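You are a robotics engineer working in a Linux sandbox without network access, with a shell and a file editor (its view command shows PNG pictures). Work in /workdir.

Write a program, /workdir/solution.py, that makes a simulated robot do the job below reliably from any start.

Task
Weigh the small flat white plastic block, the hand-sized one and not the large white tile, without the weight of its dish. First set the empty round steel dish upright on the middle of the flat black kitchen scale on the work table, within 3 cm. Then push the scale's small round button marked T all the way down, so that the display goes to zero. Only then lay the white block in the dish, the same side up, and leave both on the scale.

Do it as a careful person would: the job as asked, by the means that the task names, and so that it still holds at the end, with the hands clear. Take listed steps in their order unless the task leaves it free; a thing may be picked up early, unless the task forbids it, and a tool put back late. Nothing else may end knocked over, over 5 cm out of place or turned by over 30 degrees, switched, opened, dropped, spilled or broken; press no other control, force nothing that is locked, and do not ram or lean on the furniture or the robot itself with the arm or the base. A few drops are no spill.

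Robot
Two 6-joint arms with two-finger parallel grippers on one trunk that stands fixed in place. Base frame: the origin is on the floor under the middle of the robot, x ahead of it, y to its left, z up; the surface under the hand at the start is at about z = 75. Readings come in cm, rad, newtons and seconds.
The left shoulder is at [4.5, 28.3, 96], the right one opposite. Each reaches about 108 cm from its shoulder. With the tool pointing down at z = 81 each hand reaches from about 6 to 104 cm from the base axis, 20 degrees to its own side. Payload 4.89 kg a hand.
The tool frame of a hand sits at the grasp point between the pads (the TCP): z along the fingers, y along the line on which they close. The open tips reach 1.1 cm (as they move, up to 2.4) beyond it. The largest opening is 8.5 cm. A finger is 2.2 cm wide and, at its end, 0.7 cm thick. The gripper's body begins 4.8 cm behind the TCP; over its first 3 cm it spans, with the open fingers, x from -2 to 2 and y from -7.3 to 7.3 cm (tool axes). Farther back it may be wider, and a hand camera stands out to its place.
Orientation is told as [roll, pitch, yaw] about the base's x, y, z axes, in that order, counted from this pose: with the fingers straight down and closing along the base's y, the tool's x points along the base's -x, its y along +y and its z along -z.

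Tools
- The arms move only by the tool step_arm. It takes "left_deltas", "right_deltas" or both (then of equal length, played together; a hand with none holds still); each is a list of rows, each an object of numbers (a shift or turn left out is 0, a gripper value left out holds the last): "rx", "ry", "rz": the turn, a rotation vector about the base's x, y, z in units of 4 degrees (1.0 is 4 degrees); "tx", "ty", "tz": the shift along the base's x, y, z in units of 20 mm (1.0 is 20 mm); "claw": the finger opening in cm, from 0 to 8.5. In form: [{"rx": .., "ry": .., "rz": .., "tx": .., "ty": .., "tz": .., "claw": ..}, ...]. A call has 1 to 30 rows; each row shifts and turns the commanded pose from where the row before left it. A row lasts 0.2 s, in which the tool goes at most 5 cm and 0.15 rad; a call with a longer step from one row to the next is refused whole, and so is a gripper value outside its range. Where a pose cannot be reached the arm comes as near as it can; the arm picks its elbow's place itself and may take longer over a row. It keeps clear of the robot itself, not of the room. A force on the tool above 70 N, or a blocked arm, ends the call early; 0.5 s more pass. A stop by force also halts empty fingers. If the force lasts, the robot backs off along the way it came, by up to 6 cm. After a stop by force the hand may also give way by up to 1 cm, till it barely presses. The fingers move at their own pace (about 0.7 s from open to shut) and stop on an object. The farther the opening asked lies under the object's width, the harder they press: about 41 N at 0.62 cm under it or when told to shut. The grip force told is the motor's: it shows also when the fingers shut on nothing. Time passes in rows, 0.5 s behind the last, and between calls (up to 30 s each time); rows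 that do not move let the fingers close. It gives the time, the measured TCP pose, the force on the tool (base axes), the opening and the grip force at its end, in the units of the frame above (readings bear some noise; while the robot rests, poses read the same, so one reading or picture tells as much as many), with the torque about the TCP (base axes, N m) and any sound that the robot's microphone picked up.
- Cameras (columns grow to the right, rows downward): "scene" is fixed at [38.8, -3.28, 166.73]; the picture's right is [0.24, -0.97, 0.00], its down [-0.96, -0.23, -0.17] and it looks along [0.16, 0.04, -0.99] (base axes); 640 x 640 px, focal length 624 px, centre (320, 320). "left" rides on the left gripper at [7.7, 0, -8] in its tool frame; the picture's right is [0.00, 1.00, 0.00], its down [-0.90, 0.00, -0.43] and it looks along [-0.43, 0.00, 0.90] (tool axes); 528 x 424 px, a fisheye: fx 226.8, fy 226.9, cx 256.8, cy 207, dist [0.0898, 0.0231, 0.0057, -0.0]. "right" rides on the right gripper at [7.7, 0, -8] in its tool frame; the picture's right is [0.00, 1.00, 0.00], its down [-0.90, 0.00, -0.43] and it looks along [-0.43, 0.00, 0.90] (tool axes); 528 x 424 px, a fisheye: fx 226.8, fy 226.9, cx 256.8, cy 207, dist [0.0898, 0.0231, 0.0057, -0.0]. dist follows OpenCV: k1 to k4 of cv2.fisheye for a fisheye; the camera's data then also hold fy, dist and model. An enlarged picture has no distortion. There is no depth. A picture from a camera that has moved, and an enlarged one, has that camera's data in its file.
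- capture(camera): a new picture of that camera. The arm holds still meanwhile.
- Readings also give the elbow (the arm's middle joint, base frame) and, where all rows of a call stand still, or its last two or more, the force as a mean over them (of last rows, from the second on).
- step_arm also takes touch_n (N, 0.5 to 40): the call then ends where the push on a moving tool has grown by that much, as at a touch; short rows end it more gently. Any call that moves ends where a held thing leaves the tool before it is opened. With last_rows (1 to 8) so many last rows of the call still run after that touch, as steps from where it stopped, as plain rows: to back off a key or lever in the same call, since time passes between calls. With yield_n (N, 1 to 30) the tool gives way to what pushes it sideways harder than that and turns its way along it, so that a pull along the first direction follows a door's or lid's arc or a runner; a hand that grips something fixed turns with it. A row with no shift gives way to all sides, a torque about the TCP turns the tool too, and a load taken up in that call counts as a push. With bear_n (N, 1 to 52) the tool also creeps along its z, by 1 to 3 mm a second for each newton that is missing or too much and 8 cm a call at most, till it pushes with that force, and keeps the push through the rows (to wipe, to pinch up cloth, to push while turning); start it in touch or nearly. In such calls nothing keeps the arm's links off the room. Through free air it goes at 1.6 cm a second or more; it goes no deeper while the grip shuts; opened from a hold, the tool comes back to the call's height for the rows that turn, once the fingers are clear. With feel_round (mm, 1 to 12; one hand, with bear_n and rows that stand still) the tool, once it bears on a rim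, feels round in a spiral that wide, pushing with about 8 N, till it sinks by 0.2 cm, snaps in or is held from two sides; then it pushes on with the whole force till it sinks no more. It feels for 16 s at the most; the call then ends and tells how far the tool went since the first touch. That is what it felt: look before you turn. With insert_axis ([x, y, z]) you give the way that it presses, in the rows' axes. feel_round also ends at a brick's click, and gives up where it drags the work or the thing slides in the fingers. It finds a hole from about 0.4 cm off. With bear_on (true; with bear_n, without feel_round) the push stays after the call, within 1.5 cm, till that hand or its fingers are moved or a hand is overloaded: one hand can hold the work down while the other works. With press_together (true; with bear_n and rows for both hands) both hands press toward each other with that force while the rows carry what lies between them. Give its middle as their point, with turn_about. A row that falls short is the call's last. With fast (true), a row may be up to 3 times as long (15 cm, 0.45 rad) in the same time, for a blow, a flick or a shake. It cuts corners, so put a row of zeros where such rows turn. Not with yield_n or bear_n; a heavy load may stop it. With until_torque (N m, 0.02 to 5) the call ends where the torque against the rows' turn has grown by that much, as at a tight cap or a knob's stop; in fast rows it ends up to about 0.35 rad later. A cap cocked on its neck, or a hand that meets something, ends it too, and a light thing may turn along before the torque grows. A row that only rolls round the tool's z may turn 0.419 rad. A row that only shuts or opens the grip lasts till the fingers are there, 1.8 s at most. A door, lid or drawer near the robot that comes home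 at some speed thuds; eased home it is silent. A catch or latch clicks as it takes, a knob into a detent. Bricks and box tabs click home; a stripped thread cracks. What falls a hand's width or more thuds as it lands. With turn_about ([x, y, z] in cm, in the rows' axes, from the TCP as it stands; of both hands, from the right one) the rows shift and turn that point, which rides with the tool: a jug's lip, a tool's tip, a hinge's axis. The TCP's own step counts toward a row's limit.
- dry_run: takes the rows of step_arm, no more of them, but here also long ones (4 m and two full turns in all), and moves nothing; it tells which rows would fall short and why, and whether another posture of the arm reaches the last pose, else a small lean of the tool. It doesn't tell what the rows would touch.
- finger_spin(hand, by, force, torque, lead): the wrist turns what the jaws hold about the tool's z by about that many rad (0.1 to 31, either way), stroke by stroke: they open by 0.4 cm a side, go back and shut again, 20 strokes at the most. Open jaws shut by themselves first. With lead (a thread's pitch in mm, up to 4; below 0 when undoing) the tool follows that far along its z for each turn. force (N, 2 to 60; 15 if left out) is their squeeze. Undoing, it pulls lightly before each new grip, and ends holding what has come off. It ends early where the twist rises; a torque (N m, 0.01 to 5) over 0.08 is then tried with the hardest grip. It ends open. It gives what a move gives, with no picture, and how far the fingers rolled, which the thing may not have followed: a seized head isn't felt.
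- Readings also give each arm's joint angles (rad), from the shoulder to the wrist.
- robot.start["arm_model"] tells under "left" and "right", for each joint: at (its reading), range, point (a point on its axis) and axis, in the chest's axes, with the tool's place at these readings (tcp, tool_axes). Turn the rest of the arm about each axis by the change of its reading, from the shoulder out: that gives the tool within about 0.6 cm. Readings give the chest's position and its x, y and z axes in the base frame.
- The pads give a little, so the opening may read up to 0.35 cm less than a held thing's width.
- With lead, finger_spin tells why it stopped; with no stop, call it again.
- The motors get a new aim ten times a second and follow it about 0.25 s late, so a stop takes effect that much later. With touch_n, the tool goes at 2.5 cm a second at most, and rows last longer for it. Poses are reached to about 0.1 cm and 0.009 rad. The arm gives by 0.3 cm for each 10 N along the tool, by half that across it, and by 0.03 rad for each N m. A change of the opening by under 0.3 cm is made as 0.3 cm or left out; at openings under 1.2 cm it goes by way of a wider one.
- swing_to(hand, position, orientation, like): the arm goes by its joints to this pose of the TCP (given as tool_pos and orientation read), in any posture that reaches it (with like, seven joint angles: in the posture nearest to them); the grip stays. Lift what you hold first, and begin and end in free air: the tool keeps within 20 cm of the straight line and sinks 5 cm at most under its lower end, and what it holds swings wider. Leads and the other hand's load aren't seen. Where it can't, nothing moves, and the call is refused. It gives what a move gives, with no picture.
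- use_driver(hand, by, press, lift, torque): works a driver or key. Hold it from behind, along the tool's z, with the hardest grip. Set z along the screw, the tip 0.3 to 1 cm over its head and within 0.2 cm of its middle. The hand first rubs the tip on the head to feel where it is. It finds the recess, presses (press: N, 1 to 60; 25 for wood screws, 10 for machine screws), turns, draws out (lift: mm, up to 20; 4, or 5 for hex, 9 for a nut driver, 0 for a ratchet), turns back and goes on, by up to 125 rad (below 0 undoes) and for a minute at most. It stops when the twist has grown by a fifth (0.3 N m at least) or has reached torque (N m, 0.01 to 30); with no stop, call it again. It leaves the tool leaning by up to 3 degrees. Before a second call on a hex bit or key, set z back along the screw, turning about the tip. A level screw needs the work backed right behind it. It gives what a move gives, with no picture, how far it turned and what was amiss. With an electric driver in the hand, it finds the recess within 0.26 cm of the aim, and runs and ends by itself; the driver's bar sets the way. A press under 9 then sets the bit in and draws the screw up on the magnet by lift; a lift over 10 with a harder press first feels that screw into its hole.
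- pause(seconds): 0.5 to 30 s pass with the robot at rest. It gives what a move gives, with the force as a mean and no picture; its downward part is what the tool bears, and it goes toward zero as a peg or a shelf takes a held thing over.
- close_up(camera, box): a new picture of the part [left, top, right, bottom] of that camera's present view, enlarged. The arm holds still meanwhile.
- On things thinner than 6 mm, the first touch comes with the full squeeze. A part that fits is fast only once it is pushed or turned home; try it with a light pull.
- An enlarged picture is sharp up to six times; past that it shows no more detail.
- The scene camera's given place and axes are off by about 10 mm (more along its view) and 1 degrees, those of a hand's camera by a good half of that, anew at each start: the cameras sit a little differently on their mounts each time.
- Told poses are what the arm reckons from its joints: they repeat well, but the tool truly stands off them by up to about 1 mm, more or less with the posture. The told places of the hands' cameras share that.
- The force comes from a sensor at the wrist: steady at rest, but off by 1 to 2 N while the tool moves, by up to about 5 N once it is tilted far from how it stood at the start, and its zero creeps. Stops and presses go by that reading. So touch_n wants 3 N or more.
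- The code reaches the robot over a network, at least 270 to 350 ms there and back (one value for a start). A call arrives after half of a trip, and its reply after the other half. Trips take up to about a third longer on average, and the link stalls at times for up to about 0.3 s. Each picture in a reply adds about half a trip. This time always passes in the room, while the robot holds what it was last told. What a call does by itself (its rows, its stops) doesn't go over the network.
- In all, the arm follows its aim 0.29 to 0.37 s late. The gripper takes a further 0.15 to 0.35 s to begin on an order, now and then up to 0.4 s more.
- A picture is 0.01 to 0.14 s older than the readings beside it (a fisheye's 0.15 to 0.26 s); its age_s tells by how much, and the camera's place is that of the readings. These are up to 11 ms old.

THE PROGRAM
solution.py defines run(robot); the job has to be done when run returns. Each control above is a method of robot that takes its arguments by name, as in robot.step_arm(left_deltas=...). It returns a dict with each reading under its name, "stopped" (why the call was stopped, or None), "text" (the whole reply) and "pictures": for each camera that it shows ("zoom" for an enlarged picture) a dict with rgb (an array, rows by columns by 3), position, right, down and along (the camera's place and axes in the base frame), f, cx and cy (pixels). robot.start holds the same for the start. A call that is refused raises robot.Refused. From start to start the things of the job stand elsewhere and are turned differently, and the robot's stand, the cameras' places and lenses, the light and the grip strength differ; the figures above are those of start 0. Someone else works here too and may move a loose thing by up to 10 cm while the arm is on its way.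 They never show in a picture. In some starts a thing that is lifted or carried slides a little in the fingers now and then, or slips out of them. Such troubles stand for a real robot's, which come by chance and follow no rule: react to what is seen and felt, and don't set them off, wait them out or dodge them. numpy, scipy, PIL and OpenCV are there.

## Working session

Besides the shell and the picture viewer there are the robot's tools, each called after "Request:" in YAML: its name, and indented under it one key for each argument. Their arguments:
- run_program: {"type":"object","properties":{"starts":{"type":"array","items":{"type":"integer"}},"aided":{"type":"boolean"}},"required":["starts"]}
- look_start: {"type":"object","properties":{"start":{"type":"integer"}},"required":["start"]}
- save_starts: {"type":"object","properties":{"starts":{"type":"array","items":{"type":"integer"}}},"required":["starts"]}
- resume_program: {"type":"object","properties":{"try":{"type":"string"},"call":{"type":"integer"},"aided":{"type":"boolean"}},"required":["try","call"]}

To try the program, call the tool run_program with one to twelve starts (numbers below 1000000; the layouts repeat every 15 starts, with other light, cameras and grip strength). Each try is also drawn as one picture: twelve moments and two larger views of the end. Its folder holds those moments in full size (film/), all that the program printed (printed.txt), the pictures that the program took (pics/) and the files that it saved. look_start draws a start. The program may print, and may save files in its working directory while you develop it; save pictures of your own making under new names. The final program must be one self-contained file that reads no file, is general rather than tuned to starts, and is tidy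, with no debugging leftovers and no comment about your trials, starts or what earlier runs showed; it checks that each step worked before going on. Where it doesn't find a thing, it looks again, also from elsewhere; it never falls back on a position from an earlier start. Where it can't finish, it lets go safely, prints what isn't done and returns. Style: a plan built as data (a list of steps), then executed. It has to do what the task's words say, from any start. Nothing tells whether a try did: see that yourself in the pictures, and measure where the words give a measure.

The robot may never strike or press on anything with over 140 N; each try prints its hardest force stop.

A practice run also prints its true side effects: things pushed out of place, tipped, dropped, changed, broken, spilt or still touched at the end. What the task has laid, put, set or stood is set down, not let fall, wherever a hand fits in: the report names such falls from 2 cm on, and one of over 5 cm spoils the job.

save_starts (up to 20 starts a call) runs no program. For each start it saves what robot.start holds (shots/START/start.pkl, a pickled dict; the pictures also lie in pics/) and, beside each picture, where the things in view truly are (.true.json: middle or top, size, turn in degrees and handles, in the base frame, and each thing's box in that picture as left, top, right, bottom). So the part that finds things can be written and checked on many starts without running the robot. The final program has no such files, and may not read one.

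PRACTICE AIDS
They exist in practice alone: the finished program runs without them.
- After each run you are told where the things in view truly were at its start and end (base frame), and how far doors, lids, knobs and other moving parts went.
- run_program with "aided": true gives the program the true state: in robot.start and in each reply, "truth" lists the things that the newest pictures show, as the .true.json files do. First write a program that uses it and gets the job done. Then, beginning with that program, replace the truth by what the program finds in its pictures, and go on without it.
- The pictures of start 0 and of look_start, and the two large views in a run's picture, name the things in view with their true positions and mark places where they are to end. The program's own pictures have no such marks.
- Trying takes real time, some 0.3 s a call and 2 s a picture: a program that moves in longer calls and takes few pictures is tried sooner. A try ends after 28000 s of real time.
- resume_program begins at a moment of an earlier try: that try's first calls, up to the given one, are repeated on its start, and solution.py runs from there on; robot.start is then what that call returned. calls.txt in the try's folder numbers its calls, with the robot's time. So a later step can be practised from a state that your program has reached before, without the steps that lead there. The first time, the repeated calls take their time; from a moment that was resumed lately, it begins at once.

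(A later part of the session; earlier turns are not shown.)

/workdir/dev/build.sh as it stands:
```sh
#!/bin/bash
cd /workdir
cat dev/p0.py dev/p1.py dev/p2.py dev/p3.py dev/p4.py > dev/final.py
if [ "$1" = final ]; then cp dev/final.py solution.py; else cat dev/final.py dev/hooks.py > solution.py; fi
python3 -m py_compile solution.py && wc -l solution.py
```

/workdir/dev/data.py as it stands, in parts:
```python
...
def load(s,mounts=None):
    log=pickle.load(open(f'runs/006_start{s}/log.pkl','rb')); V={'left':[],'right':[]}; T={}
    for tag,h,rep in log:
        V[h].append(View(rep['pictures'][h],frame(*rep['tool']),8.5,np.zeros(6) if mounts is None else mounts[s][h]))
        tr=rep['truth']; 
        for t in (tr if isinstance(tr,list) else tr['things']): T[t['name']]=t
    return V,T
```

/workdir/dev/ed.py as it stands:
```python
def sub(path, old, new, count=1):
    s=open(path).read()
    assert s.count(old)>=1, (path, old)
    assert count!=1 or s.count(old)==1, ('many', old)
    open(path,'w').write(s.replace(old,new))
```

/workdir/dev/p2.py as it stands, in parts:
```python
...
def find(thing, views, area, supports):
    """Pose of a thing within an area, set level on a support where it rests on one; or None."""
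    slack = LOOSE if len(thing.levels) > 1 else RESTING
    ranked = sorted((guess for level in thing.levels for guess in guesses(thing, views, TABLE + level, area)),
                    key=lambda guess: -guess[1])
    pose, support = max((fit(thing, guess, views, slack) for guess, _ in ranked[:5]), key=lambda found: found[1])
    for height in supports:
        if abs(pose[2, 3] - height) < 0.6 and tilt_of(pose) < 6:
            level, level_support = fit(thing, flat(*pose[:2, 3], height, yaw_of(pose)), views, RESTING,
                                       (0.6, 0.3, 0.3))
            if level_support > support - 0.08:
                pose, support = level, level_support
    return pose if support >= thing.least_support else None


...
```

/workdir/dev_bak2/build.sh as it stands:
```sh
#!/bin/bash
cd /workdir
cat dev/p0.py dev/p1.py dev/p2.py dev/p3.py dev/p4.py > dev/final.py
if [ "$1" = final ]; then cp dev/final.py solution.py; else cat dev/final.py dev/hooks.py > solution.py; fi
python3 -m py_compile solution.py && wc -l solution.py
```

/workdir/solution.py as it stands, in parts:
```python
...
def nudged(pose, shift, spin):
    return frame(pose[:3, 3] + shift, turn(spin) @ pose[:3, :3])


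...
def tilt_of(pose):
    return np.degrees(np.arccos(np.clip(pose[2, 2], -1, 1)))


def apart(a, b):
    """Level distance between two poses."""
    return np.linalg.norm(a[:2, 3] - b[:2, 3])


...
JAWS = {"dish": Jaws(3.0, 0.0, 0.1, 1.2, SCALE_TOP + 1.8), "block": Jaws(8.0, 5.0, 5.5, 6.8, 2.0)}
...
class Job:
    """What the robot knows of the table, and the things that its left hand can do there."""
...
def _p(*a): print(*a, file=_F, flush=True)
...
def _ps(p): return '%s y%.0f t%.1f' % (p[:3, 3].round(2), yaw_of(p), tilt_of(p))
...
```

Request:
run_program:
  starts: [45,51,62,64,69,67,68,71]
  aided: true

```text
start 45: the program ran to its end; ended at 210 s after 95 calls; force stops 0; side effects: none; picture: runs/013_start45/film.png
truly, at the start (base frame, cm): steel parts dish middle [61.6, -6.7, 77.1], turned 178.0 degrees; kitchen scale pan top [67.8, 14.0, 76.8], turned -90.0 degrees; kitchen scale tare button middle [57.4, 8.5, 76.9], slid to -0.0 (shut 0.0, open 0.2); white plastic block middle [57.6, -25.3, 75.7], turned 10.0 degrees; dish top [61.6, -6.7, 76.4], turned 178.0 degrees; laptop tray middle [73.2, -23.8, 98.5], turned to -0.0 degrees (shut 0.0, open 40.0); lens locker door middle [65.6, -23.3, 82.7], turned to 0.0 degrees (shut 0.0, open 100.0); tray side clamp middle [69.1, -3.5, 97.6], slid to 0.0 (shut 0.0, open 6.4); aluminium lens locker middle [72.2, -24.6, 83.1], turned -90.0 degrees; tray side clamp middle [69.0, -44.1, 97.6], slid to 0.0 (shut 0.0, open 6.4); steel test disc middle [61.4, -39.6, 75.1], turned -70.0 degrees; kitchen scale middle [66.0, 14.0, 75.9], turned -90.0 degrees; stop screw middle [58.7, -47.8, 77.9], turned -90.0 degrees; steel tag middle [82.7, 40.1, 75.5], turned -73.0 degrees; steel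 tag middle [82.7, 46.7, 75.5], turned -84.0 degrees; tray of blanks middle [87.5, 46.5, 75.7], turned -90.0 degrees
truly, at the end (base frame, cm): steel parts dish middle [67.5, 14.1, 78.9], turned 176.0 degrees; kitchen scale pan top [67.8, 14.0, 76.8], turned -90.0 degrees; kitchen scale tare button middle [57.4, 8.5, 76.9], slid to -0.0 (shut 0.0, open 0.2); white plastic block middle [67.5, 14.5, 79.8], turned 82.0 degrees; dish top [67.5, 14.1, 78.2], turned 176.0 degrees; kitchen scale middle [66.0, 14.0, 75.9], turned -90.0 degrees; tray side clamp middle [69.1, -3.5, 97.6], slid to 0.0 (shut 0.0, open 6.4); tray side clamp middle [69.0, -44.1, 97.6], slid to 0.0 (shut 0.0, open 6.4); stop screw middle [58.7, -47.8, 77.9], turned -90.0 degrees
truly, parts that move: kitchen scale tare button slides from 0 (shut) to 2 (open) mm: -0 at the start, -0 to 2 on the way, -0 at the end; laptop tray turns from 0 (shut) to 40 (open) degrees: -0 at the start, -0 to -0 on the way, -0 at the end; lens locker door turns from 0 (shut) to 100 (open) degrees: 0 at the start, 0 to 0 on the way, 0 at the end; tray side clamp slides from 0 (shut) to 64 (open) mm: 0 at the start, 0 to 0 on the way, 0 at the end; next design key slides from 0 (shut) to 2 (open) mm: -0 at the start, -0 to -0 on the way, -0 at the end; mark key slides from 0 (shut) to 2 (open) mm: -0 at the start, -0 to -0 on the way, -0 at the end; laptop lid turns from 0 (shut) to 120 (open) degrees: 106 at the start, 106 to 106 on the way, 106 at the end; frame key slides from 0 (shut) to 2 (open) mm: -0 at the start, -0 to -0 on the way, -0 at the end
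Done: the block lies in the dish on the tared scale.

start 51: the program ran to its end; ended at 207 s after 93 calls; force stops 0; side effects: none; picture: runs/013_start51/film.png
truly, at the start (base frame, cm): steel parts dish middle [64.4, -1.4, 77.1], turned -176.0 degrees; kitchen scale pan top [67.8, 19.0, 76.8], turned -90.0 degrees; kitchen scale tare button middle [57.4, 13.5, 76.9], slid to -0.0 (shut 0.0, open 0.2); white plastic block middle [57.0, -21.2, 75.7], turned -18.0 degrees; dish top [64.4, -1.4, 76.4], turned -176.0 degrees; lens locker door middle [65.6, -18.3, 82.7], turned to 0.0 degrees (shut 0.0, open 100.0); laptop tray middle [73.2, -18.8, 98.5], turned to -0.0 degrees (shut 0.0, open 40.0); tray side clamp middle [69.1, 1.5, 97.6], slid to 0.0 (shut 0.0, open 6.4); tray side clamp middle [69.0, -39.1, 97.6], slid to 0.0 (shut 0.0, open 6.4); kitchen scale middle [66.0, 19.0, 75.9], turned -90.0 degrees; aluminium lens locker middle [72.2, -19.6, 83.1], turned -90.0 degrees; steel test disc middle [61.4, -34.6, 75.1], turned -70.0 degrees; stop screw middle [58.7, -42.8, 77.9], turned -90.0 degrees; motor lead middle [75.6, -32.2, 75.6]; coiled motor lead middle [84.2, -32.3, 77.3], turned -90.0 degrees; white backing tile middle [69.2, -54.4, 78.0], turned -90.0 degrees
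truly, at the end (base frame, cm): steel parts dish middle [67.6, 19.2, 78.9], turned -175.0 degrees; kitchen scale pan top [67.8, 19.0, 76.8], turned -90.0 degrees; kitchen scale tare button middle [57.4, 13.5, 76.9], slid to -0.0 (shut 0.0, open 0.2); white plastic block middle [67.7, 18.9, 79.7], turned -83.0 degrees; dish top [67.6, 19.2, 78.2], turned -175.0 degrees; tray side clamp middle [69.1, 1.5, 97.6], slid to 0.0 (shut 0.0, open 6.4); kitchen scale middle [66.0, 19.0, 75.9], turned -90.0 degrees; tray side clamp middle [69.0, -39.1, 97.6], slid to 0.0 (shut 0.0, open 6.4); stop screw middle [58.7, -42.8, 77.9], turned -90.0 degrees
truly, parts that move: kitchen scale tare button slides from 0 (shut) to 2 (open) mm: -0 at the start, -0 to 2 on the way, -0 at the end; lens locker door turns from 0 (shut) to 100 (open) degrees: 0 at the start, 0 to 0 on the way, 0 at the end; laptop tray turns from 0 (shut) to 40 (open) degrees: -0 at the start, -0 to -0 on the way, -0 at the end; tray side clamp slides from 0 (shut) to 64 (open) mm: 0 at the start, 0 to 0 on the way, 0 at the end; next design key slides from 0 (shut) to 2 (open) mm: -0 at the start, -0 to -0 on the way, -0 at the end; mark key slides from 0 (shut) to 2 (open) mm: -0 at the start, -0 to -0 on the way, -0 at the end; laptop lid turns from 0 (shut) to 120 (open) degrees: 106 at the start, 106 to 106 on the way, 106 at the end; frame key slides from 0 (shut) to 2 (open) mm: -0 at the start, -0 to -0 on the way, -0 at the end
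Done: the block lies in the dish on the tared scale.

start 62: the program ran to its end; ended at 179 s after 80 calls; force stops 0; side effects: none; picture: runs/013_start62/film.png
truly, at the start (base frame, cm): steel parts dish middle [70.7, -0.3, 77.1], turned 83.0 degrees; kitchen scale pan top [72.8, 19.0, 76.8], turned -90.0 degrees; kitchen scale tare button middle [62.4, 13.5, 76.9], slid to -0.0 (shut 0.0, open 0.2); white plastic block middle [63.1, -23.2, 75.7], turned -90.0 degrees; dish top [70.7, -0.3, 76.4], turned 83.0 degrees; laptop tray middle [78.2, -18.8, 98.5], turned to -0.0 degrees (shut 0.0, open 40.0); lens locker door middle [70.6, -18.3, 82.7], turned to 0.0 degrees (shut 0.0, open 100.0); aluminium lens locker middle [77.2, -19.6, 83.1], turned -90.0 degrees; tray side clamp middle [74.1, 1.5, 97.6], slid to 0.0 (shut 0.0, open 6.4); steel test disc middle [66.4, -34.6, 75.1], turned -70.0 degrees; stop screw middle [63.7, -42.8, 77.9], turned -90.0 degrees; kitchen scale middle [71.0, 19.0, 75.9], turned -90.0 degrees; motor lead middle [80.6, -32.2, 75.6]; round metal plug middle [80.9, -37.0, 75.8], turned -86.0 degrees; coiled motor lead middle [89.2, -32.3, 77.3], turned -90.0 degrees; steel tag middle [87.7, 45.1, 75.5], turned -73.0 degrees
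truly, at the end (base frame, cm): steel parts dish middle [73.1, 19.1, 78.9], turned 84.0 degrees; kitchen scale pan top [72.8, 19.0, 76.8], turned -90.0 degrees; kitchen scale tare button middle [62.4, 13.5, 76.9], slid to -0.0 (shut 0.0, open 0.2); white plastic block middle [73.2, 18.9, 79.7], turned -82.0 degrees; dish top [73.1, 19.1, 78.2], turned 84.0 degrees; tray side clamp middle [74.1, 1.5, 97.6], slid to 0.0 (shut 0.0, open 6.4); kitchen scale middle [71.0, 19.0, 75.9], turned -90.0 degrees
truly, parts that move: kitchen scale tare button slides from 0 (shut) to 2 (open) mm: -0 at the start, -0 to 2 on the way, -0 at the end; laptop tray turns from 0 (shut) to 40 (open) degrees: -0 at the start, -0 to -0 on the way, -0 at the end; lens locker door turns from 0 (shut) to 100 (open) degrees: 0 at the start, 0 to 0 on the way, 0 at the end; tray side clamp slides from 0 (shut) to 64 (open) mm: 0 at the start, 0 to 0 on the way, 0 at the end; next design key slides from 0 (shut) to 2 (open) mm: -0 at the start, -0 to -0 on the way, -0 at the end; mark key slides from 0 (shut) to 2 (open) mm: -0 at the start, -0 to -0 on the way, -0 at the end; laptop lid turns from 0 (shut) to 120 (open) degrees: 106 at the start, 106 to 106 on the way, 106 at the end; frame key slides from 0 (shut) to 2 (open) mm: -0 at the start, -0 to -0 on the way, -0 at the end
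Done: the block lies in the dish on the tared scale.

start 64: the program ran to its end; ended at 205 s after 89 calls; force stops 0; side effects: none; picture: runs/013_start64/film.png
truly, at the start (base frame, cm): steel parts dish middle [65.6, -0.3, 77.1], turned -14.0 degrees; kitchen scale pan top [67.8, 19.0, 76.8], turned -90.0 degrees; kitchen scale tare button middle [57.4, 13.5, 76.9], slid to -0.0 (shut 0.0, open 0.2); white plastic block middle [58.1, -23.2, 75.7], turned -90.0 degrees; dish top [65.6, -0.3, 76.4], turned -14.0 degrees; laptop tray middle [73.2, -18.8, 98.5], turned to -0.0 degrees (shut 0.0, open 40.0); tray side clamp middle [69.0, -39.1, 97.6], slid to 0.0 (shut 0.0, open 6.4); lens locker door middle [65.6, -18.3, 82.7], turned to 0.0 degrees (shut 0.0, open 100.0); tray side clamp middle [69.1, 1.5, 97.6], slid to 0.0 (shut 0.0, open 6.4); aluminium lens locker middle [72.2, -19.6, 83.1], turned -90.0 degrees; kitchen scale middle [66.0, 19.0, 75.9], turned -90.0 degrees; steel test disc middle [61.4, -34.6, 75.1], turned -70.0 degrees; stop screw middle [58.7, -42.8, 77.9], turned -90.0 degrees; coiled motor lead middle [84.2, -32.3, 77.3], turned -90.0 degrees; steel tag middle [82.7, 45.1, 75.5], turned -73.0 degrees; laptop middle [92.0, 22.5, 75.9], turned -90.0 degrees
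truly, at the end (base frame, cm): steel parts dish middle [67.2, 19.3, 78.9], turned -13.0 degrees; kitchen scale pan top [67.8, 19.0, 76.8], turned -90.0 degrees; kitchen scale tare button middle [57.4, 13.5, 76.9], slid to -0.0 (shut 0.0, open 0.2); white plastic block middle [67.3, 19.0, 79.8], turned -81.0 degrees; dish top [67.2, 19.3, 78.2], turned -13.0 degrees; tray side clamp middle [69.1, 1.5, 97.6], slid to 0.0 (shut 0.0, open 6.4); kitchen scale middle [66.0, 19.0, 75.9], turned -90.0 degrees; tray side clamp middle [69.0, -39.1, 97.6], slid to 0.0 (shut 0.0, open 6.4); stop screw middle [58.7, -42.8, 77.9], turned -90.0 degrees
truly, parts that move: kitchen scale tare button slides from 0 (shut) to 2 (open) mm: -0 at the start, -0 to 2 on the way, -0 at the end; laptop tray turns from 0 (shut) to 40 (open) degrees: -0 at the start, -0 to -0 on the way, -0 at the end; tray side clamp slides from 0 (shut) to 64 (open) mm: 0 at the start, 0 to 0 on the way, 0 at the end; lens locker door turns from 0 (shut) to 100 (open) degrees: 0 at the start, 0 to 0 on the way, 0 at the end; next design key slides from 0 (shut) to 2 (open) mm: -0 at the start, -0 to -0 on the way, -0 at the end; mark key slides from 0 (shut) to 2 (open) mm: -0 at the start, -0 to -0 on the way, -0 at the end; laptop lid turns from 0 (shut) to 120 (open) degrees: 106 at the start, 106 to 106 on the way, 106 at the end; frame key slides from 0 (shut) to 2 (open) mm: -0 at the start, -0 to -0 on the way, -0 at the end
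While trying to set the dish on the middle of the scale: the dish is not where it was.
Done: the block lies in the dish on the tared scale.

start 69: the program ran to its end; ended at 216 s after 91 calls; force stops 0; side effects: none; picture: runs/013_start69/film.png
truly, at the start (base frame, cm): steel parts dish middle [68.0, 4.4, 77.1], turned -98.0 degrees; kitchen scale pan top [67.8, 24.0, 76.8], turned -90.0 degrees; kitchen scale tare button middle [57.4, 18.5, 76.9], slid to -0.0 (shut 0.0, open 0.2); white plastic block middle [58.5, -15.1, 75.7], turned -13.0 degrees; dish top [68.0, 4.4, 76.4], turned -98.0 degrees; laptop tray middle [73.2, -13.8, 98.5], turned to -0.0 degrees (shut 0.0, open 40.0); tray side clamp middle [69.0, -34.1, 97.6], slid to 0.0 (shut 0.0, open 6.4); lens locker door middle [65.6, -13.3, 82.7], turned to 0.0 degrees (shut 0.0, open 100.0); aluminium lens locker middle [72.2, -14.6, 83.1], turned -90.0 degrees; steel test disc middle [61.4, -29.6, 75.1], turned -70.0 degrees; stop screw middle [58.7, -37.8, 77.9], turned -90.0 degrees; tray side clamp middle [69.1, 6.5, 97.6], slid to 0.0 (shut 0.0, open 6.4); motor lead middle [75.6, -27.2, 75.6]; round metal plug middle [75.9, -32.0, 75.8], turned -86.0 degrees; kitchen scale middle [66.0, 24.0, 75.9], turned -90.0 degrees; coiled motor lead middle [84.2, -27.3, 77.3], turned -90.0 degrees
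truly, at the end (base frame, cm): steel parts dish middle [67.3, 23.9, 78.9], turned -97.0 degrees; kitchen scale pan top [67.8, 24.0, 76.8], turned -90.0 degrees; kitchen scale tare button middle [57.4, 18.5, 76.9], slid to -0.0 (shut 0.0, open 0.2); white plastic block middle [67.3, 23.6, 79.7], turned -110.0 degrees; dish top [67.3, 23.9, 78.2], turned -97.0 degrees; tray side clamp middle [69.1, 6.5, 97.6], slid to 0.0 (shut 0.0, open 6.4); kitchen scale middle [66.0, 24.0, 75.9], turned -90.0 degrees; stop screw middle [58.7, -37.8, 77.9], turned -90.0 degrees; tray side clamp middle [69.0, -34.1, 97.6], slid to 0.0 (shut 0.0, open 6.4)
truly, parts that move: kitchen scale tare button slides from 0 (shut) to 2 (open) mm: -0 at the start, -0 to 2 on the way, -0 at the end; laptop tray turns from 0 (shut) to 40 (open) degrees: -0 at the start, -0 to -0 on the way, -0 at the end; tray side clamp slides from 0 (shut) to 64 (open) mm: 0 at the start, 0 to 0 on the way, 0 at the end; lens locker door turns from 0 (shut) to 100 (open) degrees: 0 at the start, 0 to 0 on the way, 0 at the end; laptop lid turns from 0 (shut) to 120 (open) degrees: 106 at the start, 106 to 106 on the way, 106 at the end; next design key slides from 0 (shut) to 2 (open) mm: -0 at the start, -0 to -0 on the way, -0 at the end; mark key slides from 0 (shut) to 2 (open) mm: -0 at the start, -0 to -0 on the way, -0 at the end; frame key slides from 0 (shut) to 2 (open) mm: -0 at the start, -0 to -0 on the way, -0 at the end
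Done: the block lies in the dish on the tared scale.

start 67: the program ran to its end; ended at 203 s after 86 calls; force stops 0; side effects: none; picture: runs/013_start67/film.png
truly, at the start (base frame, cm): steel parts dish middle [69.1, 5.3, 77.1], turned -166.0 degrees; kitchen scale pan top [72.8, 24.0, 76.8], turned -90.0 degrees; kitchen scale tare button middle [62.4, 18.5, 76.9], slid to -0.0 (shut 0.0, open 0.2); white plastic block middle [61.7, -15.3, 75.7], turned -156.0 degrees; dish top [69.1, 5.3, 76.4], turned -166.0 degrees; laptop tray middle [78.2, -13.8, 98.5], turned to -0.0 degrees (shut 0.0, open 40.0); lens locker door middle [70.6, -13.3, 82.7], turned to 0.0 degrees (shut 0.0, open 100.0); tray side clamp middle [74.0, -34.1, 97.6], slid to 0.0 (shut 0.0, open 6.4); aluminium lens locker middle [77.2, -14.6, 83.1], turned -90.0 degrees; tray side clamp middle [74.1, 6.5, 97.6], slid to 0.0 (shut 0.0, open 6.4); kitchen scale middle [71.0, 24.0, 75.9], turned -90.0 degrees; steel test disc middle [66.4, -29.6, 75.1], turned -70.0 degrees; stop screw middle [63.7, -37.8, 77.9], turned -90.0 degrees; motor lead middle [80.6, -27.2, 75.6]; coiled motor lead middle [89.2, -27.3, 77.3], turned -90.0 degrees; white backing tile middle [74.2, -49.4, 78.0], turned -90.0 degrees
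truly, at the end (base frame, cm): steel parts dish middle [72.2, 24.0, 78.9], turned -165.0 degrees; kitchen scale pan top [72.8, 24.0, 76.8], turned -90.0 degrees; kitchen scale tare button middle [62.4, 18.5, 76.9], slid to -0.0 (shut 0.0, open 0.2); white plastic block middle [72.2, 23.7, 79.7], turned -104.0 degrees; dish top [72.2, 24.0, 78.2], turned -165.0 degrees; tray side clamp middle [74.1, 6.5, 97.6], slid to 0.0 (shut 0.0, open 6.4); kitchen scale middle [71.0, 24.0, 75.9], turned -90.0 degrees
truly, parts that move: kitchen scale tare button slides from 0 (shut) to 2 (open) mm: -0 at the start, -0 to 2 on the way, -0 at the end; laptop tray turns from 0 (shut) to 40 (open) degrees: -0 at the start, -0 to -0 on the way, -0 at the end; lens locker door turns from 0 (shut) to 100 (open) degrees: 0 at the start, 0 to 0 on the way, 0 at the end; tray side clamp slides from 0 (shut) to 64 (open) mm: 0 at the start, 0 to 0 on the way, 0 at the end; next design key slides from 0 (shut) to 2 (open) mm: -0 at the start, -0 to -0 on the way, -0 at the end; mark key slides from 0 (shut) to 2 (open) mm: -0 at the start, -0 to -0 on the way, -0 at the end; laptop lid turns from 0 (shut) to 120 (open) degrees: 106 at the start, 106 to 106 on the way, 106 at the end; frame key slides from 0 (shut) to 2 (open) mm: -0 at the start, -0 to -0 on the way, -0 at the end
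While trying to set the dish on the middle of the scale: the dish is not where it was.
Done: the block lies in the dish on the tared scale.

start 68: the program ran to its end; ended at 211 s after 89 calls; force stops 0; side effects: none; picture: runs/013_start68/film.png
truly, at the start (base frame, cm): steel parts dish middle [77.1, -4.6, 77.1], turned 1.0 degrees; kitchen scale pan top [72.8, 14.0, 76.8], turned -90.0 degrees; kitchen scale tare button middle [62.4, 8.5, 76.9], slid to -0.0 (shut 0.0, open 0.2); white plastic block middle [63.1, -28.2, 75.7], turned -90.0 degrees; dish top [77.1, -4.6, 76.4], turned 1.0 degrees; laptop tray middle [78.2, -23.8, 98.5], turned to -0.0 degrees (shut 0.0, open 40.0); lens locker door middle [70.6, -23.3, 82.7], turned to 0.0 degrees (shut 0.0, open 100.0); tray side clamp middle [74.0, -44.1, 97.6], slid to 0.0 (shut 0.0, open 6.4); tray side clamp middle [74.1, -3.5, 97.6], slid to 0.0 (shut 0.0, open 6.4); aluminium lens locker middle [77.2, -24.6, 83.1], turned -90.0 degrees; steel test disc middle [66.4, -39.6, 75.1], turned -70.0 degrees; stop screw middle [63.7, -47.8, 77.9], turned -90.0 degrees; kitchen scale middle [71.0, 14.0, 75.9], turned -90.0 degrees; coiled motor lead middle [89.2, -37.3, 77.3], turned -90.0 degrees; lens cap middle [72.2, -62.1, 109.0], turned -90.0 degrees; white backing tile middle [74.2, -59.4, 78.0], turned -90.0 degrees
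truly, at the end (base frame, cm): steel parts dish middle [72.5, 14.1, 78.9], turned -1.0 degrees; kitchen scale pan top [72.8, 14.0, 76.8], turned -90.0 degrees; kitchen scale tare button middle [62.4, 8.5, 76.9], slid to -0.0 (shut 0.0, open 0.2); white plastic block middle [72.6, 13.9, 79.6], turned -90.0 degrees; dish top [72.5, 14.1, 78.2], turned -1.0 degrees; kitchen scale middle [71.0, 14.0, 75.9], turned -90.0 degrees; tray side clamp middle [74.1, -3.5, 97.6], slid to 0.0 (shut 0.0, open 6.4)
truly, parts that move: kitchen scale tare button slides from 0 (shut) to 2 (open) mm: -0 at the start, -0 to 2 on the way, -0 at the end; laptop tray turns from 0 (shut) to 40 (open) degrees: -0 at the start, -0 to -0 on the way, -0 at the end; lens locker door turns from 0 (shut) to 100 (open) degrees: 0 at the start, 0 to 0 on the way, 0 at the end; tray side clamp slides from 0 (shut) to 64 (open) mm: 0 at the start, 0 to 0 on the way, 0 at the end; laptop lid turns from 0 (shut) to 120 (open) degrees: 106 at the start, 106 to 106 on the way, 106 at the end; frame key slides from 0 (shut) to 2 (open) mm: -0 at the start, -0 to -0 on the way, -0 at the end; next design key slides from 0 (shut) to 2 (open) mm: -0 at the start, -0 to -0 on the way, -0 at the end; mark key slides from 0 (shut) to 2 (open) mm: -0 at the start, -0 to -0 on the way, -0 at the end
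While trying to set the dish on the middle of the scale: the dish is not where it was.
Done: the block lies in the dish on the tared scale.

start 71: the program ran to its end; ended at 185 s after 81 calls; force stops 0; side effects: none; picture: runs/013_start71/film.png
truly, at the start (base frame, cm): steel parts dish middle [60.5, 5.0, 77.1], turned -90.0 degrees; kitchen scale pan top [67.8, 24.0, 76.8], turned -90.0 degrees; kitchen scale tare button middle [57.4, 18.5, 76.9], slid to -0.0 (shut 0.0, open 0.2); white plastic block middle [57.3, -17.2, 75.7], turned -31.0 degrees; dish top [60.5, 5.0, 76.4], turned -90.0 degrees; laptop tray middle [73.2, -13.8, 98.5], turned to -0.0 degrees (shut 0.0, open 40.0); lens locker door middle [65.6, -13.3, 82.7], turned to 0.0 degrees (shut 0.0, open 100.0); tray side clamp middle [69.1, 6.5, 97.6], slid to 0.0 (shut 0.0, open 6.4); aluminium lens locker middle [72.2, -14.6, 83.1], turned -90.0 degrees; kitchen scale middle [66.0, 24.0, 75.9], turned -90.0 degrees; steel test disc middle [61.4, -29.6, 75.1], turned -70.0 degrees; stop screw middle [58.7, -37.8, 77.9], turned -90.0 degrees; motor lead middle [75.6, -27.2, 75.6]; coiled motor lead middle [84.2, -27.3, 77.3], turned -90.0 degrees; steel tag middle [82.7, 50.1, 75.5], turned -73.0 degrees; white backing tile middle [69.2, -49.4, 78.0], turned -90.0 degrees
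truly, at the end (base frame, cm): steel parts dish middle [67.2, 23.8, 78.9], turned -90.0 degrees; kitchen scale pan top [67.8, 24.0, 76.8], turned -90.0 degrees; kitchen scale tare button middle [57.4, 18.5, 76.9], slid to -0.0 (shut 0.0, open 0.2); white plastic block middle [67.2, 23.6, 79.8], turned -99.0 degrees; dish top [67.2, 23.8, 78.2], turned -90.0 degrees; tray side clamp middle [69.1, 6.5, 97.6], slid to 0.0 (shut 0.0, open 6.4); kitchen scale middle [66.0, 24.0, 75.9], turned -90.0 degrees; stop screw middle [58.7, -37.8, 77.9], turned -90.0 degrees; tray side clamp middle [69.0, -34.1, 97.6], slid to 0.0 (shut 0.0, open 6.4)
truly, parts that move: kitchen scale tare button slides from 0 (shut) to 2 (open) mm: -0 at the start, -0 to 2 on the way, -0 at the end; laptop tray turns from 0 (shut) to 40 (open) degrees: -0 at the start, -0 to -0 on the way, -0 at the end; lens locker door turns from 0 (shut) to 100 (open) degrees: 0 at the start, 0 to 0 on the way, 0 at the end; tray side clamp slides from 0 (shut) to 64 (open) mm: 0 at the start, 0 to 0 on the way, 0 at the end; next design key slides from 0 (shut) to 2 (open) mm: -0 at the start, -0 to -0 on the way, -0 at the end; mark key slides from 0 (shut) to 2 (open) mm: -0 at the start, -0 to -0 on the way, -0 at the end; laptop lid turns from 0 (shut) to 120 (open) degrees: 106 at the start, 106 to 106 on the way, 106 at the end; frame key slides from 0 (shut) to 2 (open) mm: -0 at the start, -0 to -0 on the way, -0 at the end
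Done: the block lies in the dish on the tared scale.
```

```bash
cd /workdir && for d in runs/013_*; do echo $d; grep -E "LOAD|SETBACK|FIND dish" $d/dev.txt | cut -c1-160; done
```

```text
runs/013_start45
      FIND dish [61.58 -6.6  75.  ] y0 t0.0 ERR [-0.02  0.1  -0.  ] tilt 0
      LOAD dish [61.64 -6.92 78.36] y1 t1.7 sups 0.83 0.83 slid [ 0.1 -0.2 -0.2] [-1.  1.  0.] ERR [-0.01  0.02 -0.04] tilt 2
      LOAD dish [67.73 14.18 78.29] y0 t0.4 sups 0.71 0.72 slid [ 0.2  0.1 -0.4] [ 0. -0. -0.] ERR [ 0.13 -0.03 -0.01] tilt 1
      FIND dish [67.64 14.15 76.8 ] y-0 t0.0 ERR [ 0.04  0.05 -0.  ] tilt 0
      LOAD block [ 57.23 -25.32  77.07] y35 t0.4 sups 0.98 0.98 slid [0.1 0.2 0.1] [ 6. -3. -1.] ERR [ 0.03 -0.12 -0.13] tilt 0 dyaw 0.3
      LOAD block [67.65 14.2  82.23] y80 t2.7 sups 0.99 0.99 slid [-0.  -0.1 -0. ] [-2.  2.  0.] ERR [ 0.17 -0.08 -0.17] tilt 4 dyaw 0.5
      FIND dish [67.58 14.12 76.8 ] y0 t0.0 ERR [ 0.08  0.02 -0.  ] tilt 0
runs/013_start51
      FIND dish [64.25 -1.45 75.  ] y-0 t0.0 ERR [-0.15 -0.04 -0.  ] tilt 0
      LOAD dish [64.03 -1.74 78.49] y0 t0.7 sups 0.79 0.79 slid [-0.1 -0.2  0. ] [ 1. -0.  0.] ERR [-0.19 -0.26 -0.01] tilt 0
      LOAD dish [67.34 19.01 78.64] y-0 t0.4 sups 0.8 0.82 slid [-0.1  0.1  0.1] [-0. -0. -0.] ERR [-0.26 -0.17  0.14] tilt 1
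      FIND dish [67.47 19.17 76.8 ] y0 t0.0 ERR [-0.14 -0.03  0.  ] tilt 0
      LOAD block [ 55.69 -21.3   76.9 ] y-34 t0.7 sups 0.95 0.95 slid [-0.1  0.1 -0.1] [0. 0. 1.] ERR [-0.3  -0.01  0.  ] tilt 0 dyaw 0.7
      LOAD block [67.39 18.76 82.29] y-94 t0.4 sups 0.99 0.99 slid [-0.  -0.1  0. ] [ 0.  0. -0.] ERR [-0.11  0.06 -0.01] tilt 1 dyaw 0.4
      FIND dish [67.45 19.17 76.8 ] y-0 t0.0 ERR [-0.15 -0.03  0.  ] tilt 0
runs/013_start62
      FIND dish [70.49 -0.43 75.  ] y-0 t0.0 ERR [-0.22 -0.13 -0.  ] tilt 0
      LOAD dish [70.17 -0.52 78.36] y1 t0.8 sups 0.83 0.83 slid [-0.4  0.  -0. ] [-1. -0.  0.] ERR [-0.24 -0.09  0.06] tilt 1
      LOAD dish [72.22 18.56 78.56] y1 t1.4 sups 0.73 0.79 slid [-0.2 -0.3 -0.1] [-0. -1. -0.] ERR [-0.63 -0.35  0.15] tilt 1
      FIND dish [72.91 19.04 76.8 ] y0 t0.0 ERR [-0.09 -0.06 -0.  ] tilt 0
      LOAD block [ 62.96 -23.19  76.81] y-93 t0.5 sups 0.98 0.98 slid [ 0.1  0.  -0.1] [ 0. -0. -0.] ERR [-0.14 -0.09 -0.09] tilt 0 dyaw -0.3
      LOAD block [72.96 18.85 82.27] y-93 t0.4 sups 0.98 0.98 slid [-0.  0.  0.] [ 0.  0. -0.] ERR [-0.13 -0.06 -0.13] tilt 1 dyaw -0.3
      FIND dish [72.97 19.05 76.8 ] y-0 t0.0 ERR [-0.13 -0.05 -0.  ] tilt 0
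runs/013_start64
      FIND dish [65.42 -0.18 75.  ] y0 t0.0 ERR [-0.18  0.12 -0.  ] tilt 0
SETBACK the dish is not where it was
      FIND dish [71.29  0.38 75.  ] y-0 t0.0 ERR [-0.21  0.08 -0.  ] tilt 0
      LOAD dish [71.3   0.56 78.33] y-0 t0.7 sups 0.76 0.76 slid [ 0.   0.  -0.1] [-0. -1.  0.] ERR [-0.   -0.01 -0.17] tilt 1
      LOAD dish [67.53 18.88 78.57] y0 t0.2 sups 0.8 0.8 slid [ 0.  -0.2 -0.1] [-0. -0.  0.] ERR [ 0.02 -0.11 -0.13] tilt 1
      FIND dish [67.12 19.33 76.8 ] y-0 t0.0 ERR [-0.08  0.03 -0.  ] tilt 0
      LOAD block [ 58.05 -22.9   76.82] y-93 t0.9 sups 0.98 0.98 slid [ 0.2  0.1 -0.1] [ 1.  0. -0.] ERR [-0.15  0.09 -0.08] tilt 0 dyaw -0.0
      LOAD block [67.15 19.09 82.26] y-93 t0.3 sups 0.99 0.99 slid [-0. -0.  0.] [ 0.  0. -0.] ERR [-0.15  0.09 -0.14] tilt 1 dyaw -0.2
      FIND dish [67.11 19.33 76.8 ] y0 t0.0 ERR [-0.09  0.03 -0.  ] tilt 0
runs/013_start67
      FIND dish [69.09  5.29 75.  ] y0 t0.0 ERR [-0.01 -0.02 -0.  ] tilt 0
SETBACK the dish is not where it was
      FIND dish [74.58  6.44 75.  ] y0 t0.0 ERR [-0.12  0.04 -0.  ] tilt 0
      LOAD dish [74.82  6.63 78.25] y-0 t0.7 sups 0.71 0.71 slid [ 0.1 -0.1 -0.2] [-1. -1.  0.] ERR [ 0.21 -0.05 -0.15] tilt 1
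      LOAD dish [72.64 23.89 78.67] y0 t0.2 sups 0.76 0.79 slid [ 0.1 -0.1  0. ] [-0.  0. -0.] ERR [ 0.24 -0.1  -0.13] tilt 1
      FIND dish [72.27 23.9  76.8 ] y-0 t0.0 ERR [-0.03 -0.   -0.  ] tilt 0
      LOAD block [ 61.95 -15.22  76.68] y-158 t0.8 sups 0.99 0.99 slid [ 0.2 -0.1 -0.2] [ 0. -1.  0.] ERR [ 0.14 -0.03 -0.22] tilt 0 dyaw 0.3
      LOAD block [72.14 23.61 82.18] y-98 t0.1 sups 0.98 0.98 slid [-0.1 -0.1 -0. ] [0. 0. 0.] ERR [ 0.04  0.01 -0.12] tilt 1 dyaw 0.6
      FIND dish [72.23 23.93 76.8 ] y0 t0.0 ERR [ 0.03 -0.07 -0.  ] tilt 0
runs/013_start68
      FIND dish [77.03 -4.69 75.  ] y-0 t0.0 ERR [-0.07 -0.09 -0.  ] tilt 0
SETBACK the dish is not where it was
      FIND dish [82.69 -6.71 75.  ] y0 t0.0 ERR [-0.11  0.09 -0.  ] tilt 0
      LOAD dish [82.95 -6.84 78.32] y-0 t1.6 sups 0.87 0.88 slid [ 0.1 -0.  -0.2] [ 1.  0. -0.] ERR [ 0.06 -0.09  0.02] tilt 2
      LOAD dish [72.51 13.91 78.68] y-0 t0.7 sups 0.89 0.89 slid [-0.   0.   0.1] [ 1. -0. -0.] ERR [-0.01 -0.1   0.08] tilt 1
      FIND dish [72.52 13.98 76.8 ] y-0 t0.0 ERR [ 0.02 -0.02  0.  ] tilt 0
      LOAD block [ 63.04 -28.21  76.84] y-93 t0.7 sups 0.98 0.98 slid [ 0.  -0.1 -0.1] [ 1.  0. -0.] ERR [-0.06 -0.01 -0.06] tilt 0 dyaw -0.3
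      LOAD block [72.49 13.89 82.24] y-93 t0.2 sups 0.99 0.99 slid [-0. -0. -0.] [0. 0. 0.] ERR [-0.01 -0.02 -0.06] tilt 1 dyaw -0.3
      FIND dish [72.52 14.01 76.8 ] y-0 t0.0 ERR [ 0.02 -0.09  0.  ] tilt 0
runs/013_start69
      FIND dish [67.8   4.34 75.  ] y0 t0.0 ERR [-0.2  -0.06 -0.  ] tilt 0
      LOAD dish [67.81  4.69 78.24] y0 t0.4 sups 0.77 0.79 slid [ 0.1  0.  -0.2] [-0. -0.  0.] ERR [-0.07  0.1  -0.16] tilt 1
      LOAD dish [67.45 23.81 78.68] y0 t0.8 sups 0.78 0.78 slid [ 0.1 -0.1  0.1] [-1.  0. -0.] ERR [ 0.06  0.04 -0.12] tilt 1
      FIND dish [67.2  23.82 76.8 ] y-0 t0.0 ERR [-0.1  -0.08 -0.  ] tilt 0
      LOAD block [ 56.5  -15.49  76.82] y-45 t1.0 sups 0.94 0.94 slid [ 0.1  0.1 -0.1] [1. 0. 0.] ERR [-0.19 -0.1  -0.18] tilt 0 dyaw 0.0
      LOAD block [67.15 23.52 82.19] y-105 t0.3 sups 0.99 0.99 slid [ 0.1 -0.  -0. ] [-0.  0. -0.] ERR [-0.15  0.02 -0.11] tilt 1 dyaw -0.1
      FIND dish [67.21 23.83 76.8 ] y0 t0.0 ERR [-0.09 -0.07 -0.  ] tilt 0
runs/013_start71
      FIND dish [60.46  4.95 75.  ] y0 t0.0 ERR [-0.04 -0.05 -0.  ] tilt 0
      LOAD dish [60.31  4.72 78.31] y0 t1.4 sups 0.79 0.79 slid [-0.1 -0.1 -0.1] [-0.  1. -0.] ERR [-0.06 -0.14  0.01] tilt 2
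      LOAD dish [67.76 24.11 78.28] y-0 t0.5 sups 0.72 0.72 slid [ 0.3  0.2 -0.3] [ 0. -1. -0.] ERR [ 0.24  0.1  -0.22] tilt 1
      FIND dish [67.24 23.72 76.8 ] y0 t0.0 ERR [ 0.04 -0.08 -0.  ] tilt 0
      LOAD block [ 57.16 -17.21  76.85] y-33 t0.9 sups 0.92 0.93 slid [-0.   0.2 -0.1] [0. 1. 1.] ERR [-0.13 -0.01 -0.15] tilt 0 dyaw 0.7
      LOAD block [67.31 23.4  82.3 ] y-94 t0.1 sups 0.99 0.99 slid [ 0.1 -0.2 -0.1] [ 0.  0. -1.] ERR [ 0.01 -0.   -0.1 ] tilt 1 dyaw -0.1
      FIND dish [67.21 23.72 76.8 ] y0 t0.0 ERR [ 0.01 -0.08 -0.  ] tilt 0
```

```bash
cd /workdir && sed -n '/slide the block/,/LOAD block/p' runs/013_start45/dev.txt | cut -c1-150 | head -60; grep -h "FIND block" runs/01[23]_*/dev.txt | awk '{print}' | grep -v "t0\.[0-9] " | cut -c1-130
```

```text
STEP slide the block to where the fingers fit round it
   #50 t111 l 4  7.5 [64.98, 14.09, 91.8] [ 0. -0.  0.] F [-0.2, -0.1, -0.1] w 7.52 
   #51 t113 l 5   [60.02, 7.06, 91.77] [ 0. -0.  0.] F [0.2, 0.3, 0.2] w 7.52 
   #52 t118 l 18   [55.89, -25.64, 81.48] [ -0. -30.   7.] F [0.7, -0.2, 0.8] w 7.52 
   #53 picture
      fit block 1 [ 57.46 -25.3   75.  ] y7 t0.0 sup 0.99 ERR [-0.14 -0.   -0.  ] tilt 0 dyaw -0.7
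      fit block 1 [ 57.46 -25.3   75.  ] y7 t0.0 sup 0.99 ERR [-0.14  0.   -0.  ] tilt 0 dyaw -0.7
   #54 t122 l 15 {'touch_n': 4.0}  [57.82, -25.56, 78.13] [ -0. -30.   7.] F [0.8, -0.2, 1.5] w 7.52 stopped in row 15 (left hand): the force on the t
   #55 t128 l 25 {'bear_n': 8.0}  [57.27, -25.44, 78.09] [ -0. -30.  36.] F [1.4, -0.3, 10.5] w 7.6 
   #56 t131 l 4  8.5 [57.26, -25.46, 78.13] [  0. -30.  36.] F [0.4, 0.0, 0.2] w 8.52 
   #57 t132 l 4   [55.69, -26.44, 80.77] [  0. -30.  37.] F [1.1, 0.1, 0.2] w 8.52 
   #58 t134 l 1   [55.78, -26.54, 81.38] [  0. -30.  36.] F [0.1, 0.0, 0.1] w 8.52 
   #59 t136 l 7   [56.24, -25.33, 90.27] [  0. -12.  10.] F [0.3, -0.3, 0.1] w 8.52 
   #60 picture
   #61 t138 l 5   [56.4, -25.24, 90.32] [  0. -12. -15.] F [-0.2, 0.3, 0.6] w 8.52 
   #62 picture
          fit block 2 [ 57.07 -25.34  74.71] y34 t6.3 sup 0.98 ERR [ 0.2   0.13 -0.29] tilt 0 dyaw -1.4
          fit block 2 [ 57.03 -25.35  74.8 ] y34 t6.2 sup 0.98 ERR [ 0.16  0.12 -0.21] tilt 0 dyaw -1.3
          fit block 2 [ 58.3  -27.12  75.11] y-139 t15.6 sup 0.60 ERR [ 1.59 -1.7   0.09] tilt 0 dyaw -174.5
          fit block 2 [ 71.44 -30.65  74.92] y-90 t2.4 sup 0.48 ERR [14.53 -5.28 -0.08] tilt 0 dyaw -125.8
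          fit block 2 [ 56.95 -25.36  75.05] y35 t9.9 sup 0.97 ERR [0.13 0.12 0.04] tilt 0 dyaw -0.7
      FIND block [ 57.07 -25.34  74.71] y34 t6.3 ERR [ 0.2   0.13 -0.29] tilt 0 dyaw -1.4
STEP lay the block in the dish
   #63 t142 l 4  8.0 [56.4, -25.25, 90.32] [  0. -12. -15.] F [0.0, 0.3, 0.5] w 8.04 
   #64 t144 l 9   [56.39, -23.32, 80.31] [ -6. -23. -54.] F [-0.1, 0.4, -0.1] w 8.04 
   #65 picture
      fit block 1 [ 57.1  -25.62  74.71] y36 t6.3 sup 0.90 ERR [ 0.22 -0.15 -0.29] tilt 0 dyaw 0.6
      fit block 1 [ 57.12 -25.64  74.71] y36 t6.3 sup 0.90 ERR [ 0.24 -0.17 -0.29] tilt 0 dyaw 0.5
   #66 t146 l 2   [56.32, -23.74, 80.28] [ -6. -24. -52.] F [0.1, 0.3, 0.3] w 8.04 
   #67 t149 l 8 {'touch_n': 6.0}  [56.98, -24.98, 76.98] [ -6. -24. -52.] F [0.6, 0.4, 0.8] w 8.04 
   #68 t151 l 4  5.0 [57.05, -24.94, 77.39] [ -5. -24. -52.] F [-0.2, 3.8, 9.2] w 6.2 
   #69 t153 l 5   [56.92, -25.04, 79.3] [ -6. -24. -52.] F [0.0, 0.3, -0.8] w 6.2 
   #70 t154 l 1   [57.07, -24.86, 79.64] [ -6. -24. -52.] F [0.2, 0.1, -0.7] w 6.2 
   #71 picture
          fit block 1 [ 57.23 -25.32  77.07] y35 t0.4 sup 0.98 ERR [ 0.03 -0.12 -0.13] tilt 0 dyaw 0.3
          fit block 1 [ 57.23 -25.32  77.07] y35 t0.5 sup 0.98 ERR [ 0.03 -0.12 -0.13] tilt 0 dyaw 0.3
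          fit block 1 [ 57.01 -25.56  77.83] y28 t14.1 sup 0.62 ERR [-0.16 -0.19  0.61] tilt 0 dyaw -6.6
          fit block 1 [ 57.23 -25.32  77.08] y35 t0.4 sup 0.98 ERR [ 0.03 -0.12 -0.12] tilt 0 dyaw 0.3
          fit block 1 [ 57.25 -25.39  78.6 ] y33 t27.0 sup 0.69 ERR [-0.07  0.11  1.32] tilt 0 dyaw -1.8
          fit block 1 [ 54.79 -24.09  77.35] y34 t28.9 sup 0.30 ERR [-2.11  0.95  0.06] tilt 0 dyaw -0.4
          fit block 1 [ 57.23 -25.32  77.07] y35 t0.5 sup 0.98 ERR [ 0.03 -0.12 -0.13] tilt 0 dyaw 0.3
          fit block 1 [ 57.39 -25.3   77.88] y37 t12.3 sup 0.58 ERR [0.11 0.02 0.67] tilt 0 dyaw 2.5
          fit block 1 [ 57.23 -25.32  77.08] y35 t0.5 sup 0.98 ERR [ 0.03 -0.12 -0.12] tilt 0 dyaw 0.3
          fit block 1 [ 58.64 -27.09  78.13] y45 t29.4 sup 0.31 ERR [ 1.23 -1.62  0.84] tilt 0 dyaw 10.4
          fit block 1 [ 56.95 -24.96  77.35] y28 t17.9 sup 0.15 ERR [-0.08  0.1   0.12] tilt 0 dyaw -6.2
          fit block 1 [ 55.9  -23.53  77.06] y41 t8.8 sup 0.59 ERR [-1.38  1.74 -0.15] tilt 0 dyaw 6.2
          fit block 1 [ 57.24 -25.34  77.06] y35 t0.6 sup 0.98 ERR [ 0.03 -0.13 -0.14] tilt 0 dyaw 0.4
          fit block 1 [ 56.92 -25.34  76.65] y30 t7.0 sup 0.62 ERR [-0.21 -0.19 -0.56] tilt 0 dyaw -3.8
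          fit block 1 [ 57.37 -25.31  77.9 ] y37 t12.8 sup 0.60 ERR [0.08 0.01 0.68] tilt 0 dyaw 2.5
          fit block 1 [ 55.92 -24.79  75.91] y23 t25.1 sup 0.60 ERR [-1.06  0.22 -1.36] tilt 0 dyaw -11.8
      LOAD block [ 57.23 -25.32  77.07] y35 t0.4 sups 0.98 0.98 slid [0.1 0.2 0.1] [ 6. -3. -1.] ERR [ 0.03 -0.12 -0.13] tilt 0 dyaw 0.3
      FIND block [67.28 14.15 79.16] y72 t1.6 ERR [-0.14 -0.14  0.06] tilt 1 dyaw -0.2
      FIND block [62.58 13.89 79.12] y-91 t1.0 ERR [-0.02  0.18  0.02] tilt 2 dyaw -0.0
      FIND block [72.25 24.04 78.9 ] y97 t3.0 ERR [-0.18  0.01 -0.1 ] tilt 1 dyaw 0.2
      FIND block [72.25 18.97 78.92] y-84 t1.6 ERR [-0.15  0.15 -0.08] tilt 1 dyaw -0.3
      FIND block [67.2  13.75 78.85] y-108 t3.7 ERR [-0.2   0.19 -0.16] tilt 1 dyaw -0.3
      FIND block [67.28 18.82 78.93] y-101 t1.6 ERR [-0.23  0.04 -0.07] tilt 1 dyaw -0.3
      FIND block [67.46 19.24 78.87] y75 t2.4 ERR [ 0.04 -0.05 -0.23] tilt 1 dyaw 0.0
      FIND block [67.43 14.1  78.9 ] y68 t2.0 ERR [ 0.01 -0.11 -0.1 ] tilt 1 dyaw 0.0
      FIND block [ 57.07 -25.34  74.71] y34 t6.3 ERR [ 0.2   0.13 -0.29] tilt 0 dyaw -1.4
      FIND block [67.52 14.41 78.99] y80 t2.3 ERR [ 0.01 -0.06 -0.11] tilt 1 dyaw 0.2
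      FIND block [67.48 18.99 79.03] y-86 t1.4 ERR [-0.22  0.07  0.03] tilt 1 dyaw 0.0
      FIND block [73.05 18.95 78.94] y-84 t3.5 ERR [-0.17  0.01 -0.06] tilt 2 dyaw 0.3
      FIND block [67.09 19.14 79.11] y-84 t1.0 ERR [-0.21  0.13  0.01] tilt 0 dyaw -0.5
      FIND block [72.16 23.72 78.93] y-107 t1.9 ERR [-0.05  0.04 -0.07] tilt 1 dyaw -0.2
      FIND block [72.52 13.88 78.9 ] y-93 t1.5 ERR [-0.1  -0.02  0.  ] tilt 1 dyaw -0.2
      FIND block [67.15 23.69 78.84] y-113 t1.2 ERR [-0.17  0.09 -0.16] tilt 1 dyaw -0.6
      FIND block [67.2  23.57 78.93] y-102 t1.9 ERR [-0.01 -0.01 -0.17] tilt 1 dyaw -0.2
```

```bash
cd /workdir && python3 - <<'EOF'
import sys; sys.path.insert(0,'dev')
from ed import sub
sub('dev/p2.py','tilt_of(pose) < 6:','tilt_of(pose) < 15:')
EOF
cat > dev/drop.py <<'EOF'


# ---- dev: emulate a slip out of the fingers once, part way through a carry
import random
_carry = Job.carry
_D = dict(done=False)
def _carry2(s, place):
    if 'name' not in _D:
        rng = random.Random(str(s.robot.start['left_tool_pos']))
        _D.update(name=DROP_NAME or rng.choice(['dish', 'block']), left=rng.uniform(*DROP_LEFT))
    if _D['done'] or s.load.name != _D['name']: return _carry(s, place)
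    play = s.arm.play
    def play2(rows, **o):
        pose = s.arm.pose
        for i, r in enumerate(rows):
            pose = nudged(pose, 2 * np.array([r['tx'], r['ty'], r['tz']]), np.radians(4 * np.array([r['rx'], r['ry'], r['rz']])))
            if apart(pose @ s.load.in_hand, place) < _D['left']:
                play(rows[:i + 1]); _D['done'] = True; _p('DROP', _D, _ps(s.arm.pose @ s.load.in_hand))
                play([{'claw': 8.5}] + [{'tx': 0.0}] * 3); play([{'claw': JAWS[s.load.name].shut}] + [{'tx': 0.0}] * 3)
                return 'emulated slip'
        return play(rows, **o)
    s.arm.play = play2
    try: return _carry(s, place)
    finally: del s.arm.play
Job.carry = _carry2
EOF
dev/build.sh; (echo 'DROP_NAME="dish"; DROP_LEFT=(3,18)'; cat dev/drop.py) >> solution.py; python3 -m py_compile solution.py
```

```text
1237 solution.py
```

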